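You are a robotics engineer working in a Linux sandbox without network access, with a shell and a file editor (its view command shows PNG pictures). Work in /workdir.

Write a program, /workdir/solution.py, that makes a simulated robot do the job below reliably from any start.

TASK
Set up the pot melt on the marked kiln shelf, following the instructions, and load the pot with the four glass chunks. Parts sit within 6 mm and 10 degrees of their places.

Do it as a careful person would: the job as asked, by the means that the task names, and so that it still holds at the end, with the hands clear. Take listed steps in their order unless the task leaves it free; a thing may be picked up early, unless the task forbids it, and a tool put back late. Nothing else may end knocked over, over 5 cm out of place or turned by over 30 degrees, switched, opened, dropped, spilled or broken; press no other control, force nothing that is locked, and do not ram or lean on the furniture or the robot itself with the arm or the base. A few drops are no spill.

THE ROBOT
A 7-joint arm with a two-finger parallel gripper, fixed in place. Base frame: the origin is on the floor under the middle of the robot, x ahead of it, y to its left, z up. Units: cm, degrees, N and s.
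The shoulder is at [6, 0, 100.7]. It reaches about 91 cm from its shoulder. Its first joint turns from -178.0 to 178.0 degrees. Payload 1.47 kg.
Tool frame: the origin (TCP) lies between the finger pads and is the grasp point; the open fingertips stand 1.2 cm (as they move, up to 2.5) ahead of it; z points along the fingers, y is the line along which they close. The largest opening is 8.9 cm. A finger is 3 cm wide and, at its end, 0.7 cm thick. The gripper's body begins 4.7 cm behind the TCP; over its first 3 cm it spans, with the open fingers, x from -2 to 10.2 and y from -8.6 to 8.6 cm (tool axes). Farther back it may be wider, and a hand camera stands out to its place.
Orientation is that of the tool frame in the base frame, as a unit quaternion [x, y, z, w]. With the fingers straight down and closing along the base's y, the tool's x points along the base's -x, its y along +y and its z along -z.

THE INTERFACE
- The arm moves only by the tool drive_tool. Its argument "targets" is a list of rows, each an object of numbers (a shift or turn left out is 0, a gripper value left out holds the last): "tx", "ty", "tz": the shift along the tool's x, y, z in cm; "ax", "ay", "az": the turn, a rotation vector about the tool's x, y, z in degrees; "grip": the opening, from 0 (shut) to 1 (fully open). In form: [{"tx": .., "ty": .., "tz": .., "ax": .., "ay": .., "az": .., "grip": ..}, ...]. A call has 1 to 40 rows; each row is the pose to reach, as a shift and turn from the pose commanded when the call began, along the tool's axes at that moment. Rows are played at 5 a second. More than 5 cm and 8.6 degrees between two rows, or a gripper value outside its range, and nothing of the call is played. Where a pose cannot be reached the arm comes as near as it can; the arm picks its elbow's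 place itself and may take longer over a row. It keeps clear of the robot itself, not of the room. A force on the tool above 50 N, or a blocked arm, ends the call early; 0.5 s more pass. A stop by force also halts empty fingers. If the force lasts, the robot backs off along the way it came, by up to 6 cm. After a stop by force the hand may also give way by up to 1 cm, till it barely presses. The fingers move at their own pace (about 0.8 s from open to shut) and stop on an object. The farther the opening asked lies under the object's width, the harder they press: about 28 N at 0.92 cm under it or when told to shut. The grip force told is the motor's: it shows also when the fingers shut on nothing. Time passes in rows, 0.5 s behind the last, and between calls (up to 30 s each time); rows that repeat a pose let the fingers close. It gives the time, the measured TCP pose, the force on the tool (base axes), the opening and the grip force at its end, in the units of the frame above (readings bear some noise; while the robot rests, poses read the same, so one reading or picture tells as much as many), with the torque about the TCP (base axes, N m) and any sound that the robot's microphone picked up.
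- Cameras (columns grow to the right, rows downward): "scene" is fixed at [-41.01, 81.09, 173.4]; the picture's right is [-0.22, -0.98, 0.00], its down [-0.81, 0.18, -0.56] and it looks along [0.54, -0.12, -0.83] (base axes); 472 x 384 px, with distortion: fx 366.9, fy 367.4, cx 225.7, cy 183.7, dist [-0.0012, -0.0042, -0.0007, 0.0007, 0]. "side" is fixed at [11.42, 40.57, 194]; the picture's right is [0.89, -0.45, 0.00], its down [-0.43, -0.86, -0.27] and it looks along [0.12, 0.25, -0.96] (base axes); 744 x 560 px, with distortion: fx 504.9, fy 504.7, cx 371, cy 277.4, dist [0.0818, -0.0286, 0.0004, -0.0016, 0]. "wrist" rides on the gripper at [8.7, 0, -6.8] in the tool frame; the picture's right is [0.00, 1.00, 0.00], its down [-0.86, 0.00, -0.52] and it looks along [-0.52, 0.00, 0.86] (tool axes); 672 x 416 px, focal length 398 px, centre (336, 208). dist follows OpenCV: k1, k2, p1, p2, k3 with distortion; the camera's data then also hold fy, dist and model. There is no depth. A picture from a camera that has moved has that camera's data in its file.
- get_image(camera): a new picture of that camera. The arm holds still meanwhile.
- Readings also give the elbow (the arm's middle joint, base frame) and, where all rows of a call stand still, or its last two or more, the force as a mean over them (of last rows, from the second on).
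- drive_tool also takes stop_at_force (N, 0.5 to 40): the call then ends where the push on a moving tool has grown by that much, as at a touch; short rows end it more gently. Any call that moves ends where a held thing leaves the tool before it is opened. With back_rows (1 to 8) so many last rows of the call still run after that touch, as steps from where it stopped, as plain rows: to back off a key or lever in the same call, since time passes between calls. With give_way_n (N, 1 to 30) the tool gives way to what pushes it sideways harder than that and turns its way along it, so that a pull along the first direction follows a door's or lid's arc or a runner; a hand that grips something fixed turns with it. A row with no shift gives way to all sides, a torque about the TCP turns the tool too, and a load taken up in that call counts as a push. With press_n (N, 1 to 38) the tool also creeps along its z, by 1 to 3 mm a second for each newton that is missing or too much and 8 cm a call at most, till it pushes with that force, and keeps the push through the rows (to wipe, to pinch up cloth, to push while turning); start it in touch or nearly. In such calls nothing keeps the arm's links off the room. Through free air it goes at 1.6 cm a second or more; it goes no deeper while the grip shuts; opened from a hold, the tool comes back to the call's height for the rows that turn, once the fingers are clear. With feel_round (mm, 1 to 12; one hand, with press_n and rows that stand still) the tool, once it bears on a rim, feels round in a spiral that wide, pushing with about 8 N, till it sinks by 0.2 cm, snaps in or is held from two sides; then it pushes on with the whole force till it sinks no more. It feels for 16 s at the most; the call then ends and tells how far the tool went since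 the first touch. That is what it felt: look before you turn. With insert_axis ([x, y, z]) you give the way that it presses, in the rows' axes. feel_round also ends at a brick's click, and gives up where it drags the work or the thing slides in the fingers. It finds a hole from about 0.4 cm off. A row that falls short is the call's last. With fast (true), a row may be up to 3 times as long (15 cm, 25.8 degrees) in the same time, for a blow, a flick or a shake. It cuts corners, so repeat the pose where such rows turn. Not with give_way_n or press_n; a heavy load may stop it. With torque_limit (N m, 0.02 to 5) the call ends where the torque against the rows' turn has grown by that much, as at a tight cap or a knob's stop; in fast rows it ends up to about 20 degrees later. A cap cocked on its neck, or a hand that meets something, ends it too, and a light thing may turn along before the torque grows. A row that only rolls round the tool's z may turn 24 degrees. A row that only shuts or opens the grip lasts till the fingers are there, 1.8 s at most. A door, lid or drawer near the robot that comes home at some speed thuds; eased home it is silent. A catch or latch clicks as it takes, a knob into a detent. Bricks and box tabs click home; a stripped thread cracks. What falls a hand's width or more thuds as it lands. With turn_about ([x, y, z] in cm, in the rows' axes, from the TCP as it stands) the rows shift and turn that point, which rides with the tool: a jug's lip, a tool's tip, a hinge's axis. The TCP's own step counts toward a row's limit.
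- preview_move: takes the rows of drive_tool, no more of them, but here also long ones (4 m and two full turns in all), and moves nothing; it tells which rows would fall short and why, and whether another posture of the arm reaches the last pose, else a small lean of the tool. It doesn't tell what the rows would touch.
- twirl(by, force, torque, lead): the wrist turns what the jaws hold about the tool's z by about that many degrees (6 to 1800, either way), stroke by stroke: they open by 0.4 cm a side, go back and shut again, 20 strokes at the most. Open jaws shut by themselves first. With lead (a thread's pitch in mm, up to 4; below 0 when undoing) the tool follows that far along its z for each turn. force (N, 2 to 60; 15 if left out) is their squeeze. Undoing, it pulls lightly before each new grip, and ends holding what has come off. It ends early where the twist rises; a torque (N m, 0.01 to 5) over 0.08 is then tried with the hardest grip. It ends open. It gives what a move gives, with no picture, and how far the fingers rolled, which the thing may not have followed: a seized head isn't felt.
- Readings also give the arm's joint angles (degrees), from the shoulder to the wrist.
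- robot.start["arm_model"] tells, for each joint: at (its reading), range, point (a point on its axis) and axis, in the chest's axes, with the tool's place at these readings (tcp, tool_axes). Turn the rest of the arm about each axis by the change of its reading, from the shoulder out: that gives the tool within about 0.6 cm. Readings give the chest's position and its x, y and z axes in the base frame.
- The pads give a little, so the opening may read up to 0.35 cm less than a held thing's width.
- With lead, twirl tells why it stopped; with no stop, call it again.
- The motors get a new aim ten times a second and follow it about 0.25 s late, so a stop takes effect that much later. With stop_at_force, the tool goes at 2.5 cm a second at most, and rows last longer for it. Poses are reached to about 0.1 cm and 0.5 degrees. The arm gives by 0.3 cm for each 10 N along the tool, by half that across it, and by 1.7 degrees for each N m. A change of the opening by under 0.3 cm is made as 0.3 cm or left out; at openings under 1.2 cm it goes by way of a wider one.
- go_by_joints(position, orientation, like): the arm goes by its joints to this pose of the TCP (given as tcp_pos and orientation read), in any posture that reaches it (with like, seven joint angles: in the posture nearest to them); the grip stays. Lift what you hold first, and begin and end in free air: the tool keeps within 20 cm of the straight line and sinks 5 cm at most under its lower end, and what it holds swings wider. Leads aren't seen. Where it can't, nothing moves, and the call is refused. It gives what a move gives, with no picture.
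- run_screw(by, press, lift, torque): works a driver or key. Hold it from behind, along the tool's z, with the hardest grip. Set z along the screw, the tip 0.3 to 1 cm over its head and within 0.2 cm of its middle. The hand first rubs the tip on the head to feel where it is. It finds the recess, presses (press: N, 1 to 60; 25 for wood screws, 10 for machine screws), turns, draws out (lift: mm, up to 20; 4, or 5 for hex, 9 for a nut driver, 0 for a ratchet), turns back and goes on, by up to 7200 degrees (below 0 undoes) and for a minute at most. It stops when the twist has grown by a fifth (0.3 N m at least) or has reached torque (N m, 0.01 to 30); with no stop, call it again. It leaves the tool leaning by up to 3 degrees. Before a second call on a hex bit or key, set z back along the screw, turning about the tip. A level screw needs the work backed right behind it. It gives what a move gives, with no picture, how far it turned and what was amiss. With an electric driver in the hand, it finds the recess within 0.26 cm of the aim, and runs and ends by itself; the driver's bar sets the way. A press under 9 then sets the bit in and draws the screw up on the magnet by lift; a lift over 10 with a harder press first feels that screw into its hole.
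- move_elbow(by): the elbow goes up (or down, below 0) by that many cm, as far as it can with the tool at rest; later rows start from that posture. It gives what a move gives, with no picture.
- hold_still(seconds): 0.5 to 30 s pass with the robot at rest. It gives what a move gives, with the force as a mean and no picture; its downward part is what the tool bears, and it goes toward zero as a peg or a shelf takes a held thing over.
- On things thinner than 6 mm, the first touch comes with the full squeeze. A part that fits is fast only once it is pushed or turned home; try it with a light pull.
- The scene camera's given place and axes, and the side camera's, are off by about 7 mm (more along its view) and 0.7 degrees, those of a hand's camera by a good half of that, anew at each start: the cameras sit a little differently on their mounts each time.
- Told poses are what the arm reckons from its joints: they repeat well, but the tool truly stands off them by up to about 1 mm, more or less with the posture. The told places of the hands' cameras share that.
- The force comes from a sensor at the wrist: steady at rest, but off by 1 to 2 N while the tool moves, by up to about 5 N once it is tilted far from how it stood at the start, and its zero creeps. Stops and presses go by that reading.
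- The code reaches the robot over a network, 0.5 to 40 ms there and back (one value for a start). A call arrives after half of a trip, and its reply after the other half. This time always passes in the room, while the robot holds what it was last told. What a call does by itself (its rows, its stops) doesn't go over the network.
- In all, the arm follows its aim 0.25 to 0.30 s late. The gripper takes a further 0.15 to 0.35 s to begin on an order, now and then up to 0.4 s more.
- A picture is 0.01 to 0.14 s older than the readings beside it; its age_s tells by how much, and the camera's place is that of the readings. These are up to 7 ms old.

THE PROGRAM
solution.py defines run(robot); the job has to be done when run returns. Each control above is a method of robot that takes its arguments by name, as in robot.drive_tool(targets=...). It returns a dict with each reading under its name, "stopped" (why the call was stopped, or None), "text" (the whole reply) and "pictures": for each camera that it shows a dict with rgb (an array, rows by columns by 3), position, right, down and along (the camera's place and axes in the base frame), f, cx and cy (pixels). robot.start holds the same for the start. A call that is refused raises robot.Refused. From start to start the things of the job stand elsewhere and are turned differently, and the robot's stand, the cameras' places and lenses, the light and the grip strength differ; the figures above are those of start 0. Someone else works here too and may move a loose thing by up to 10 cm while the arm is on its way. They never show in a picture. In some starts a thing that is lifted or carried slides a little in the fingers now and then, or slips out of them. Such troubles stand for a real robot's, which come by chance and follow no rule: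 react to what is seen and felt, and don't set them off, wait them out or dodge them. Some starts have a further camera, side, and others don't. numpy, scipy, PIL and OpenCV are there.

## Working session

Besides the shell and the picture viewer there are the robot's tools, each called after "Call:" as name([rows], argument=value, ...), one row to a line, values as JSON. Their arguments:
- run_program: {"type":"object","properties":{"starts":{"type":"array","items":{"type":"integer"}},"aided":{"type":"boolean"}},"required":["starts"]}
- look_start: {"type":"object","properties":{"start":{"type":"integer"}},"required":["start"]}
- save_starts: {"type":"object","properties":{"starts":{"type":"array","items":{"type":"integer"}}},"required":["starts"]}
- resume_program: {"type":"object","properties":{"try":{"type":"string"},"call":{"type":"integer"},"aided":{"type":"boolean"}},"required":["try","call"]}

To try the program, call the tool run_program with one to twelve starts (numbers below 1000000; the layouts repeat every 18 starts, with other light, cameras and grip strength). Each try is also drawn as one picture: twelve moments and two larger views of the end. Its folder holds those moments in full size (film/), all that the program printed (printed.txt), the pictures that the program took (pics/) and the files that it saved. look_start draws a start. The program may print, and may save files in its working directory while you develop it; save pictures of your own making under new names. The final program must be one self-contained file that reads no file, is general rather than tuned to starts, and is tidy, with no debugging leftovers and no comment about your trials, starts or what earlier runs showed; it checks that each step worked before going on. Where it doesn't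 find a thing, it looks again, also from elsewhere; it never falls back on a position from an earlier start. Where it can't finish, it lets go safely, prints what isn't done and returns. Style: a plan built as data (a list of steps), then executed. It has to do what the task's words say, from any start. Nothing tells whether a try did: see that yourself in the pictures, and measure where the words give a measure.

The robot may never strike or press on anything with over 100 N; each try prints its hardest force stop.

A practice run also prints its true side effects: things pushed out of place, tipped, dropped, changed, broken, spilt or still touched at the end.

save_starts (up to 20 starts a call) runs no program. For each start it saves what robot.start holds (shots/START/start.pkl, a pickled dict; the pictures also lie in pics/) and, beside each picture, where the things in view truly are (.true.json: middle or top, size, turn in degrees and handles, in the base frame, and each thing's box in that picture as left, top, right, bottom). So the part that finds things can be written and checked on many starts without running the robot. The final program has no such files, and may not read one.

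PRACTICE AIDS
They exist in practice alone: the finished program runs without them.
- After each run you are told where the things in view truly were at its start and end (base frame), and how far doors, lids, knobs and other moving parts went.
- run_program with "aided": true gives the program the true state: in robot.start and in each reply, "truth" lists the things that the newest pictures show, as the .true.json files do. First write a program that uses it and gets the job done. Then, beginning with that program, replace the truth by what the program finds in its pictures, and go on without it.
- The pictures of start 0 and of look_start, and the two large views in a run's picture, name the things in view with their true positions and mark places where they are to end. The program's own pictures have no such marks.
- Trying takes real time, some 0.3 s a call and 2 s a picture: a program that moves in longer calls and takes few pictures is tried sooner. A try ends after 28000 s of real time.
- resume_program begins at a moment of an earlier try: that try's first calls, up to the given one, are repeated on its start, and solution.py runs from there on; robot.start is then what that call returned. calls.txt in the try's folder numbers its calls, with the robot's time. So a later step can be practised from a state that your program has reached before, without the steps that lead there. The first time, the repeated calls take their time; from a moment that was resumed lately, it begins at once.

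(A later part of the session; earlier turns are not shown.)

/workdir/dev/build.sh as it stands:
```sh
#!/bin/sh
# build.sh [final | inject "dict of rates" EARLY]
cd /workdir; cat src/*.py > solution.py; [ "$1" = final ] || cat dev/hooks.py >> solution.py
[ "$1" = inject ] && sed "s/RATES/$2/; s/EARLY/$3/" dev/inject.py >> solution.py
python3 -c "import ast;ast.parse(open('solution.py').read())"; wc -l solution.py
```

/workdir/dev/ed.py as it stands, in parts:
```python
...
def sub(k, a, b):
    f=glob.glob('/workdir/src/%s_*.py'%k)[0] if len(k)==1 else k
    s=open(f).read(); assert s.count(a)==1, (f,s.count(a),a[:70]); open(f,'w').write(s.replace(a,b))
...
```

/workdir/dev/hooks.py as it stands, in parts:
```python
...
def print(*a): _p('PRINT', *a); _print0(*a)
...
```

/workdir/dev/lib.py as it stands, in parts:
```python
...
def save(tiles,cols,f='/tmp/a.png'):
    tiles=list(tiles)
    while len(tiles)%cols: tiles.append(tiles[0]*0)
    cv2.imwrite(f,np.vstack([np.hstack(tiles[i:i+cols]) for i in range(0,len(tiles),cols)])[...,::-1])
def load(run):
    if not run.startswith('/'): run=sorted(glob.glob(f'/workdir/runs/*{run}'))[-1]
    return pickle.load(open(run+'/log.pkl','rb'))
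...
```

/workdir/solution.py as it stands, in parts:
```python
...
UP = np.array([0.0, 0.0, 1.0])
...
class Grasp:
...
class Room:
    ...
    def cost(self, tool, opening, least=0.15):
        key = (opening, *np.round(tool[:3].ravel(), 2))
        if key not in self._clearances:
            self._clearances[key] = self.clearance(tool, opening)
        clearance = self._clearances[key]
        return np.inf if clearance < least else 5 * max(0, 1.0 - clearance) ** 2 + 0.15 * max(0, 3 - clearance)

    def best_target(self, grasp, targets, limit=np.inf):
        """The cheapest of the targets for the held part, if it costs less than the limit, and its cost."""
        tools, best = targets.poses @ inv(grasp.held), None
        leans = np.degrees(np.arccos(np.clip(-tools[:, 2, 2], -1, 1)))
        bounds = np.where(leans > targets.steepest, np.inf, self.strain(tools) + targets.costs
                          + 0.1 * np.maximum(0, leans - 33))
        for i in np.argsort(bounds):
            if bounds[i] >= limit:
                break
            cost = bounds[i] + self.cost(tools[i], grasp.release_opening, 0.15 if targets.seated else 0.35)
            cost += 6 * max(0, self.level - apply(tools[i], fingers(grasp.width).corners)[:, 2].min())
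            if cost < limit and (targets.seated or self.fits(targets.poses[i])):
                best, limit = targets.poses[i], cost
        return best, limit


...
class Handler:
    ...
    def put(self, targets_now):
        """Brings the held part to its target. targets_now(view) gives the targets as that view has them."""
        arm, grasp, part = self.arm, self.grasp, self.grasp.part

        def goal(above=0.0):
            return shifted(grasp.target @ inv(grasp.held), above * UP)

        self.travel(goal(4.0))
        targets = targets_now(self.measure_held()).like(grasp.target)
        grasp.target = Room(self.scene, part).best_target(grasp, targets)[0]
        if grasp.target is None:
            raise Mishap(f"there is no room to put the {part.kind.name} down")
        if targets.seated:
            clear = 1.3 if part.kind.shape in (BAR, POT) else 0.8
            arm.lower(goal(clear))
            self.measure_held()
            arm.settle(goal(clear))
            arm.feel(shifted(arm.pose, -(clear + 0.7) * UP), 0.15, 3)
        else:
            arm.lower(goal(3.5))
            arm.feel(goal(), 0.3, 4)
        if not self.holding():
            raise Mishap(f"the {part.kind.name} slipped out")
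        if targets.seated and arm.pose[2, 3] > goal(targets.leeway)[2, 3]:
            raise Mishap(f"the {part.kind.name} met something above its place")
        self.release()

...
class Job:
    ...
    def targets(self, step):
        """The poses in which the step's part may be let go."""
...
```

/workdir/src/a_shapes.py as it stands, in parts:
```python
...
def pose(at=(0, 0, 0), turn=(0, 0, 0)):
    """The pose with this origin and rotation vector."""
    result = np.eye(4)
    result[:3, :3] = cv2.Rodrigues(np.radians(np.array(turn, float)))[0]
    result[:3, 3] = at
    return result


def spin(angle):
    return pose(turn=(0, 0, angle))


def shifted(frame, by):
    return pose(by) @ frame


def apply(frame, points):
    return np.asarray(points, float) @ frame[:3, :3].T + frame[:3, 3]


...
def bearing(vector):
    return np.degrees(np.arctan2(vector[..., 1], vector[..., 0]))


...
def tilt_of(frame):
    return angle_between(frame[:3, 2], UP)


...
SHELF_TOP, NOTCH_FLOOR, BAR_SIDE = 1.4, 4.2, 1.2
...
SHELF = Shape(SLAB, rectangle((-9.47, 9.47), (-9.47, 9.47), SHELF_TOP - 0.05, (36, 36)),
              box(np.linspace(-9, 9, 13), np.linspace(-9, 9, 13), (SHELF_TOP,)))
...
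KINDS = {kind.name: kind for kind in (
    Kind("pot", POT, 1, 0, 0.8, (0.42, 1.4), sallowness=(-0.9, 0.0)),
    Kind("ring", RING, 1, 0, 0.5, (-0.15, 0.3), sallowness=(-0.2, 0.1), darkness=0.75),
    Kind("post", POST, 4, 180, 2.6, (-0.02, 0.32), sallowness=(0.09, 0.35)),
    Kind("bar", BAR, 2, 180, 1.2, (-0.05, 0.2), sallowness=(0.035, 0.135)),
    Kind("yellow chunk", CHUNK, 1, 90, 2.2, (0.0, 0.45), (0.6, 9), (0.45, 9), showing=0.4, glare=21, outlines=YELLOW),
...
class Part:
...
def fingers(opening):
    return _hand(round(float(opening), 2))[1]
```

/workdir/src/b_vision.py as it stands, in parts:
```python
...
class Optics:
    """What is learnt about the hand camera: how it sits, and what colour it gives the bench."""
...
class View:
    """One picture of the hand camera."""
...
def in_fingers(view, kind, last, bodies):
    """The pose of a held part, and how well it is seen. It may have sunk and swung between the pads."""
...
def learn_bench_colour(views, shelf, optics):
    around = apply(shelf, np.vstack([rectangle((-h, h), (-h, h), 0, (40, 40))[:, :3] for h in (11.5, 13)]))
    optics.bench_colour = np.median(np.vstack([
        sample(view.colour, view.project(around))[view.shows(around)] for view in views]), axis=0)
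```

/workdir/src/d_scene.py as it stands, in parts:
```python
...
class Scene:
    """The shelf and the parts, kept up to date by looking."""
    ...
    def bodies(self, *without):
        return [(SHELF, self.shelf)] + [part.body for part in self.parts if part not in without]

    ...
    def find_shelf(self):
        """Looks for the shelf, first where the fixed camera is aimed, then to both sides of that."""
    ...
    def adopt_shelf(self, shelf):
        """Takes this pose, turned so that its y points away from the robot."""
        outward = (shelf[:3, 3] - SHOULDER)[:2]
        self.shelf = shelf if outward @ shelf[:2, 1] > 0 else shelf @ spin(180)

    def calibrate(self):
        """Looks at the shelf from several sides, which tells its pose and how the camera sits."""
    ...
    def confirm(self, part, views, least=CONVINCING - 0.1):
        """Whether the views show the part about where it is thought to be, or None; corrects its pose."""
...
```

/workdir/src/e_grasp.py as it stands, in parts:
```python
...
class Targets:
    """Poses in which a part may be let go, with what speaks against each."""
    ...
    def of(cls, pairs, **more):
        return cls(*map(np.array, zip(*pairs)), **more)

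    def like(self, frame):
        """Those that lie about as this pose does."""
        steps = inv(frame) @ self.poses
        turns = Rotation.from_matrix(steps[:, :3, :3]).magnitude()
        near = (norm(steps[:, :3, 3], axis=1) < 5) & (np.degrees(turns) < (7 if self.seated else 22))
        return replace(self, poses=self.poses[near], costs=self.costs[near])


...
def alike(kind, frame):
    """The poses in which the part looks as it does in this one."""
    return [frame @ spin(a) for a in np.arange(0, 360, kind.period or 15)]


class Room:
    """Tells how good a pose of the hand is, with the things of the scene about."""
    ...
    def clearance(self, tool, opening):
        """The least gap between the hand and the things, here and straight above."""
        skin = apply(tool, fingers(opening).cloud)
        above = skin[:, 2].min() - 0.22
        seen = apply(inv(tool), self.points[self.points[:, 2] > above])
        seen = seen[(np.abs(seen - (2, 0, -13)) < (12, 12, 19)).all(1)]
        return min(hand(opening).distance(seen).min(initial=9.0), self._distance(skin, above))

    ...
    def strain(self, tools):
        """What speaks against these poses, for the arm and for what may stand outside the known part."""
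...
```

```bash
cd /workdir/dev && cat > t_noroom.py <<E
from lib import *
import json
from PIL import Image
D='../runs/025_start110/pics/'
op=Optics()
def V(n,opening):
    p=json.load(open(D+n+'_wrist.json')); p['rgb']=np.array(Image.open(D+n+'_wrist.png').convert('RGB')); return View(p,opening,op)
sc=Scene(None)
views=[V('006',8.9),V('009',4.5),V('012',2.7),V('017',4.5)]
sc.adopt_shelf(find_shelf(views[0],np.array([66,68.5,71])))
sc.shelf=calibrate(views,sc.shelf,op); learn_bench_colour(views,sc.shelf,op)
print('shelf',sc.shelf[:3,3],bearing(sc.shelf[:3,0]))
sc.known=np.vstack([apply(sc.shelf,SHELF.corners)[:,:2],[(4,82),(14,82),(75,20),(43,29),(17,56)]])
K=KINDS['ring']
ring=Part(K,pose((9.2,77.3,sc.level))); sc.parts.append(ring)
for n,o in (('036',8.9),('039',3),('043',3)):
    v=V(n,o); print(n,sc.confirm(ring,[v]),ring.pose[:3,3],ring.score)
held=inv(v.tool)@ring.pose
print('tips over ring foot',apply(v.tool,fingers(0.5).corners)[:,2].min()-ring.pose[2,3], 'tool tilt',180-tilt_of(v.tool))
for n in ('046','052'):
    v=V(n,0.4); ring.pose=v.tool@held
    f,s=in_fingers(v,K,ring.pose,sc.bodies(ring)); held=inv(v.tool)@f
    print(n,'score %.2f'%s,'moved',np.round((f-ring.pose)[:3,3],2),'tilt %.1f'%tilt_of(f),'held',np.round(held[:3,3],2))
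    place=sc.shelf@pose((0,0,SHELF_TOP))
    if n=='052':
        room=Room(sc,ring); T=Targets.of([(fr,0.0) for fr in alike(K,place)])
        T=T.like(shifted(spin(bearing(f[:3,0])),place[:3,3])); print(len(T.poses),'targets')
        for t in T.poses:
            tool=t@inv(held)
            print('strain',room.strain(tool),'clear',room.clearance(tool,2.3),'tips over shelf',[apply(tool,fingers(w).corners)[:,2].min()-place[2,3] for w in (0.5,2.3)])
E
python3 t_noroom.py
```

```text
shelf [46.676 47.978 68.35 ] -60.371104388535684
036 True [ 9.3   77.119 68.35 ] 0.7903733516575423
039 True [ 9.365 77.185 68.35 ] 0.7951112926583375
043 True [ 9.378 77.208 68.351] 0.7733695898432005
tips over ring foot 0.15658716307385134 tool tilt 15.872430897365973
046 score 0.85 moved [-0.05 -0.09 -0.05] tilt 1.9 held [-0.4  -5.15  3.08]
052 score 0.89 moved [ 0.12 -0.06  0.22] tilt 0.5 held [-0.3  -5.02  2.89]
1 targets
strain 0.00023295781438273857 clear 0.07905149002690459 tips over shelf [np.float64(0.11830314627188443), np.float64(0.07905486767235459)]
```

```bash
cd /workdir && grep -ln "def best_target" src/* && grep -ln "def put(self" src/* && cat dev/ed.py && awk 'NR>150 && NR<215' runs/025_start109/calls.txt | tr '\n' ';' ; ls runs/025_start109/pics | grep png | tr '\n' ' '
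```

```text
src/e_grasp.py
src/f_handle.py
import glob
def sub(k, a, b):
    f=glob.glob('/workdir/src/%s_*.py'%k)[0] if len(k)==1 else k
    s=open(f).read(); assert s.count(a)==1, (f,s.count(a),a[:70]); open(f,'w').write(s.replace(a,b))
def between(k, a, z, b):
    f=glob.glob('/workdir/src/%s_*.py'%k)[0]; s=open(f).read(); i=s.index(a); j=s.index(z,i) if z else len(s); open(f,'w').write(s[:i]+b+s[j:])
151 285.9 s get_image;152 287.2 s drive_tool;153 288.3 s drive_tool;154 289.5 s drive_tool;155 290.6 s drive_tool;156 292.8 s drive_tool;157 294.6 s drive_tool;158 296.9 s drive_tool;159 298.9 s drive_tool;160 298.9 s get_image;161 300.8 s drive_tool;162 303.4 s drive_tool;163 303.4 s get_image;164 303.8 s preview_move;165 308.6 s drive_tool;166 310.3 s drive_tool;167 310.3 s get_image;168 311.7 s drive_tool;169 313.9 s drive_tool;170 313.9 s get_image;171 315.9 s drive_tool;172 317.5 s drive_tool;173 318.9 s drive_tool;174 321.4 s drive_tool;175 326.0 s drive_tool;176 326.0 s get_image;177 328.9 s drive_tool;178 328.9 s get_image;179 333.9 s drive_tool;180 333.9 s get_image;181 341.1 s drive_tool;182 341.1 s get_image;183 345.1 s drive_tool;184 345.1 s get_image;185 346.4 s drive_tool;186 348.3 s drive_tool;187 348.3 s get_image;188 352.3 s drive_tool;189 352.3 s get_image;190 356.1 s drive_tool;191 356.1 s get_image;192 359.4 s drive_tool;193 359.4 s get_image;194 359.8 s preview_move;195 364.6 s drive_tool;196 366.3 s drive_tool;197 366.3 s get_image;198 367.9 s drive_tool;199 370.1 s drive_tool;200 370.1 s get_image;201 371.9 s drive_tool;202 373.7 s drive_tool;203 373.7 s get_image;204 375.1 s drive_tool;205 377.5 s drive_tool;206 377.5 s get_image;207 379.6 s drive_tool;208 379.6 s get_image;209 380.8 s drive_tool;210 382.0 s drive_tool;211 383.1 s drive_tool;212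 384.3 s drive_tool;213 387.3 s drive_tool;214 389.3 s drive_tool;000_scene.png 000_side.png 000_wrist.png 004_wrist.png 006_wrist.png 009_wrist.png 012_wrist.png 017_wrist.png 021_wrist.png 023_wrist.png 025_wrist.png 028_wrist.png 030_wrist.png 033_wrist.png 036_wrist.png 038_wrist.png 040_wrist.png 043_wrist.png 046_wrist.png 049_wrist.png 053_wrist.png 056_wrist.png 061_wrist.png 063_wrist.png 070_wrist.png 074_wrist.png 077_wrist.png 081_wrist.png 084_wrist.png 089_wrist.png 091_wrist.png 101_wrist.png 105_wrist.png 108_wrist.png 112_wrist.png 115_wrist.png 120_wrist.png 122_wrist.png 132_wrist.png 136_wrist.png 139_wrist.png 142_wrist.png 145_wrist.png 150_wrist.png 152_wrist.png 157_wrist.png 161_wrist.png 164_wrist.png 167_wrist.png 170_wrist.png 175_wrist.png 177_wrist.png 187_wrist.png 190_wrist.png 195_wrist.png 198_wrist.png 205_wrist.png 207_wrist.png 209_wrist.png 211_wrist.png 214_wrist.png 217_wrist.png 219_wrist.png 221_wrist.png 223_wrist.png 228_wrist.png 231_wrist.png 234_wrist.png 237_wrist.png 239_wrist.png 249_wrist.png 252_wrist.png 256_wrist.png 260_wrist.png 263_wrist.png 266_wrist.png 268_wrist.png 278_wrist.png 281_wrist.png 284_wrist.png 287_wrist.png 290_wrist.png 294_wrist.png 296_wrist.png 305_wrist.png 308_wrist.png 313_wrist.png 316_wrist.png 319_wrist.png 323_wrist.png 331_wrist.png 333_wrist.png 337_wrist.png 340_wrist.png 344_wrist.png 348_wrist.png 355_wrist.png 357_wrist.png 362_wrist.png 365_wrist.png 369_wrist.png 373_wrist.png 381_wrist.png 383_wrist.png 387_wrist.png 390_wrist.png 393_wrist.png 397_wrist.png 405_wrist.png 407_wrist.png 409_wrist.png 411_wrist.png 
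```

```bash
cd /workdir/dev && python3 - <<E
from ed import *
sub('e','''    def best_target(self, grasp, targets, limit=np.inf):
        """The cheapest of the targets for the held part, if it costs less than the limit, and its cost."""
        tools, best = targets.poses @ inv(grasp.held), None
''','''    def best_target(self, grasp, targets, limit=np.inf, short=0.0):
        """The cheapest of the targets for the held part, if it costs less than the limit, and its cost.

        The hand needs room only down to so far short of the target.
        """
        tools, best = shifted(targets.poses @ inv(grasp.held), short * UP), None
''')
sub('f','''Room(self.scene, part).best_target(grasp, targets)[0]''','''Room(self.scene, part).best_target(grasp, targets, short=0.25 if targets.seated else 0.0)[0]''')
from PIL import Image
d='../runs/025_start109/pics/'
names=['198','205','207','209','211','214','217','221','228']
ims=[Image.open(d+n+'_wrist.png').convert('RGB').resize((448,277)) for n in names]
W=Image.new('RGB',(448*3,277*3))
for i,im in enumerate(ims): W.paste(im,((i%3)*448,(i//3)*277))
W.save('/tmp/m109.png')
E
cat >> t_noroom.py <<E
        g=Grasp(ring,held,0.5,3.0,0.0)
        print([room.best_target(g,T,short=s)[1] for s in (0,0.25)])
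E
python3 t_noroom.py | tail -1; cd ..; dev/build.sh final; awk 'length>120' solution.py
```

```text
[inf, np.float64(0.00023295781438273857)]
1916 solution.py
```

View /tmp/m109.png

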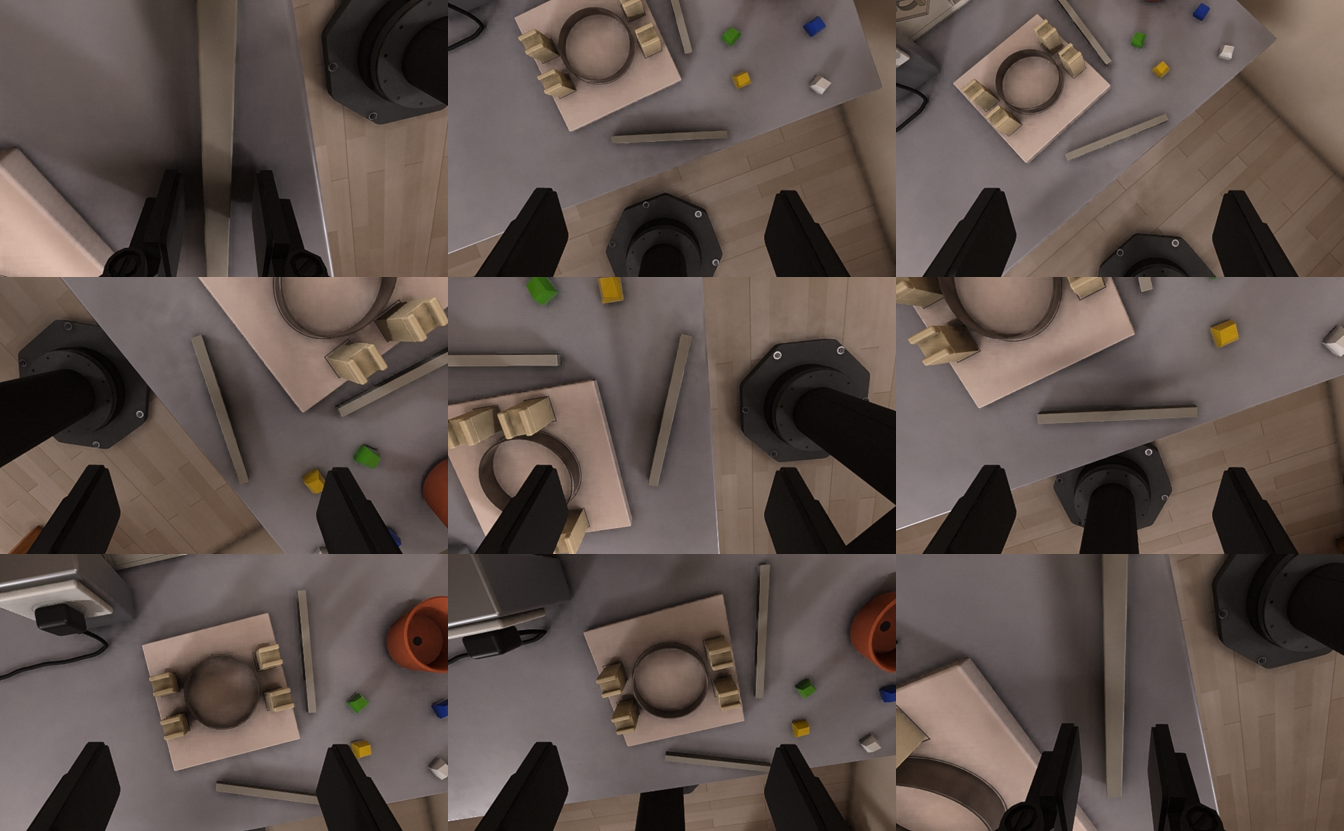

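```bash
cd /workdir && cp solution.py /tmp/solution_v22.py && rm -rf /tmp/src_v22 && cp -r src /tmp/src_v22 && diff /tmp/solution_v21.py solution.py; python3 -m pyflakes solution.py 2>&1 | head
```

```text
1390,1392c1390,1395
<     def best_target(self, grasp, targets, limit=np.inf):
<         """The cheapest of the targets for the held part, if it costs less than the limit, and its cost."""
<         tools, best = targets.poses @ inv(grasp.held), None
---
>     def best_target(self, grasp, targets, limit=np.inf, short=0.0):
>         """The cheapest of the targets for the held part, if it costs less than the limit, and its cost.
> 
>         The hand needs room only down to so far short of the target.
>         """
>         tools, best = shifted(targets.poses @ inv(grasp.held), short * UP), None
1541c1544
<         grasp.target = Room(self.scene, part).best_target(grasp, targets)[0]
---
>         grasp.target = Room(self.scene, part).best_target(grasp, targets, short=0.25 if targets.seated else 0.0)[0]
python3.13: No module named pyflakes
```

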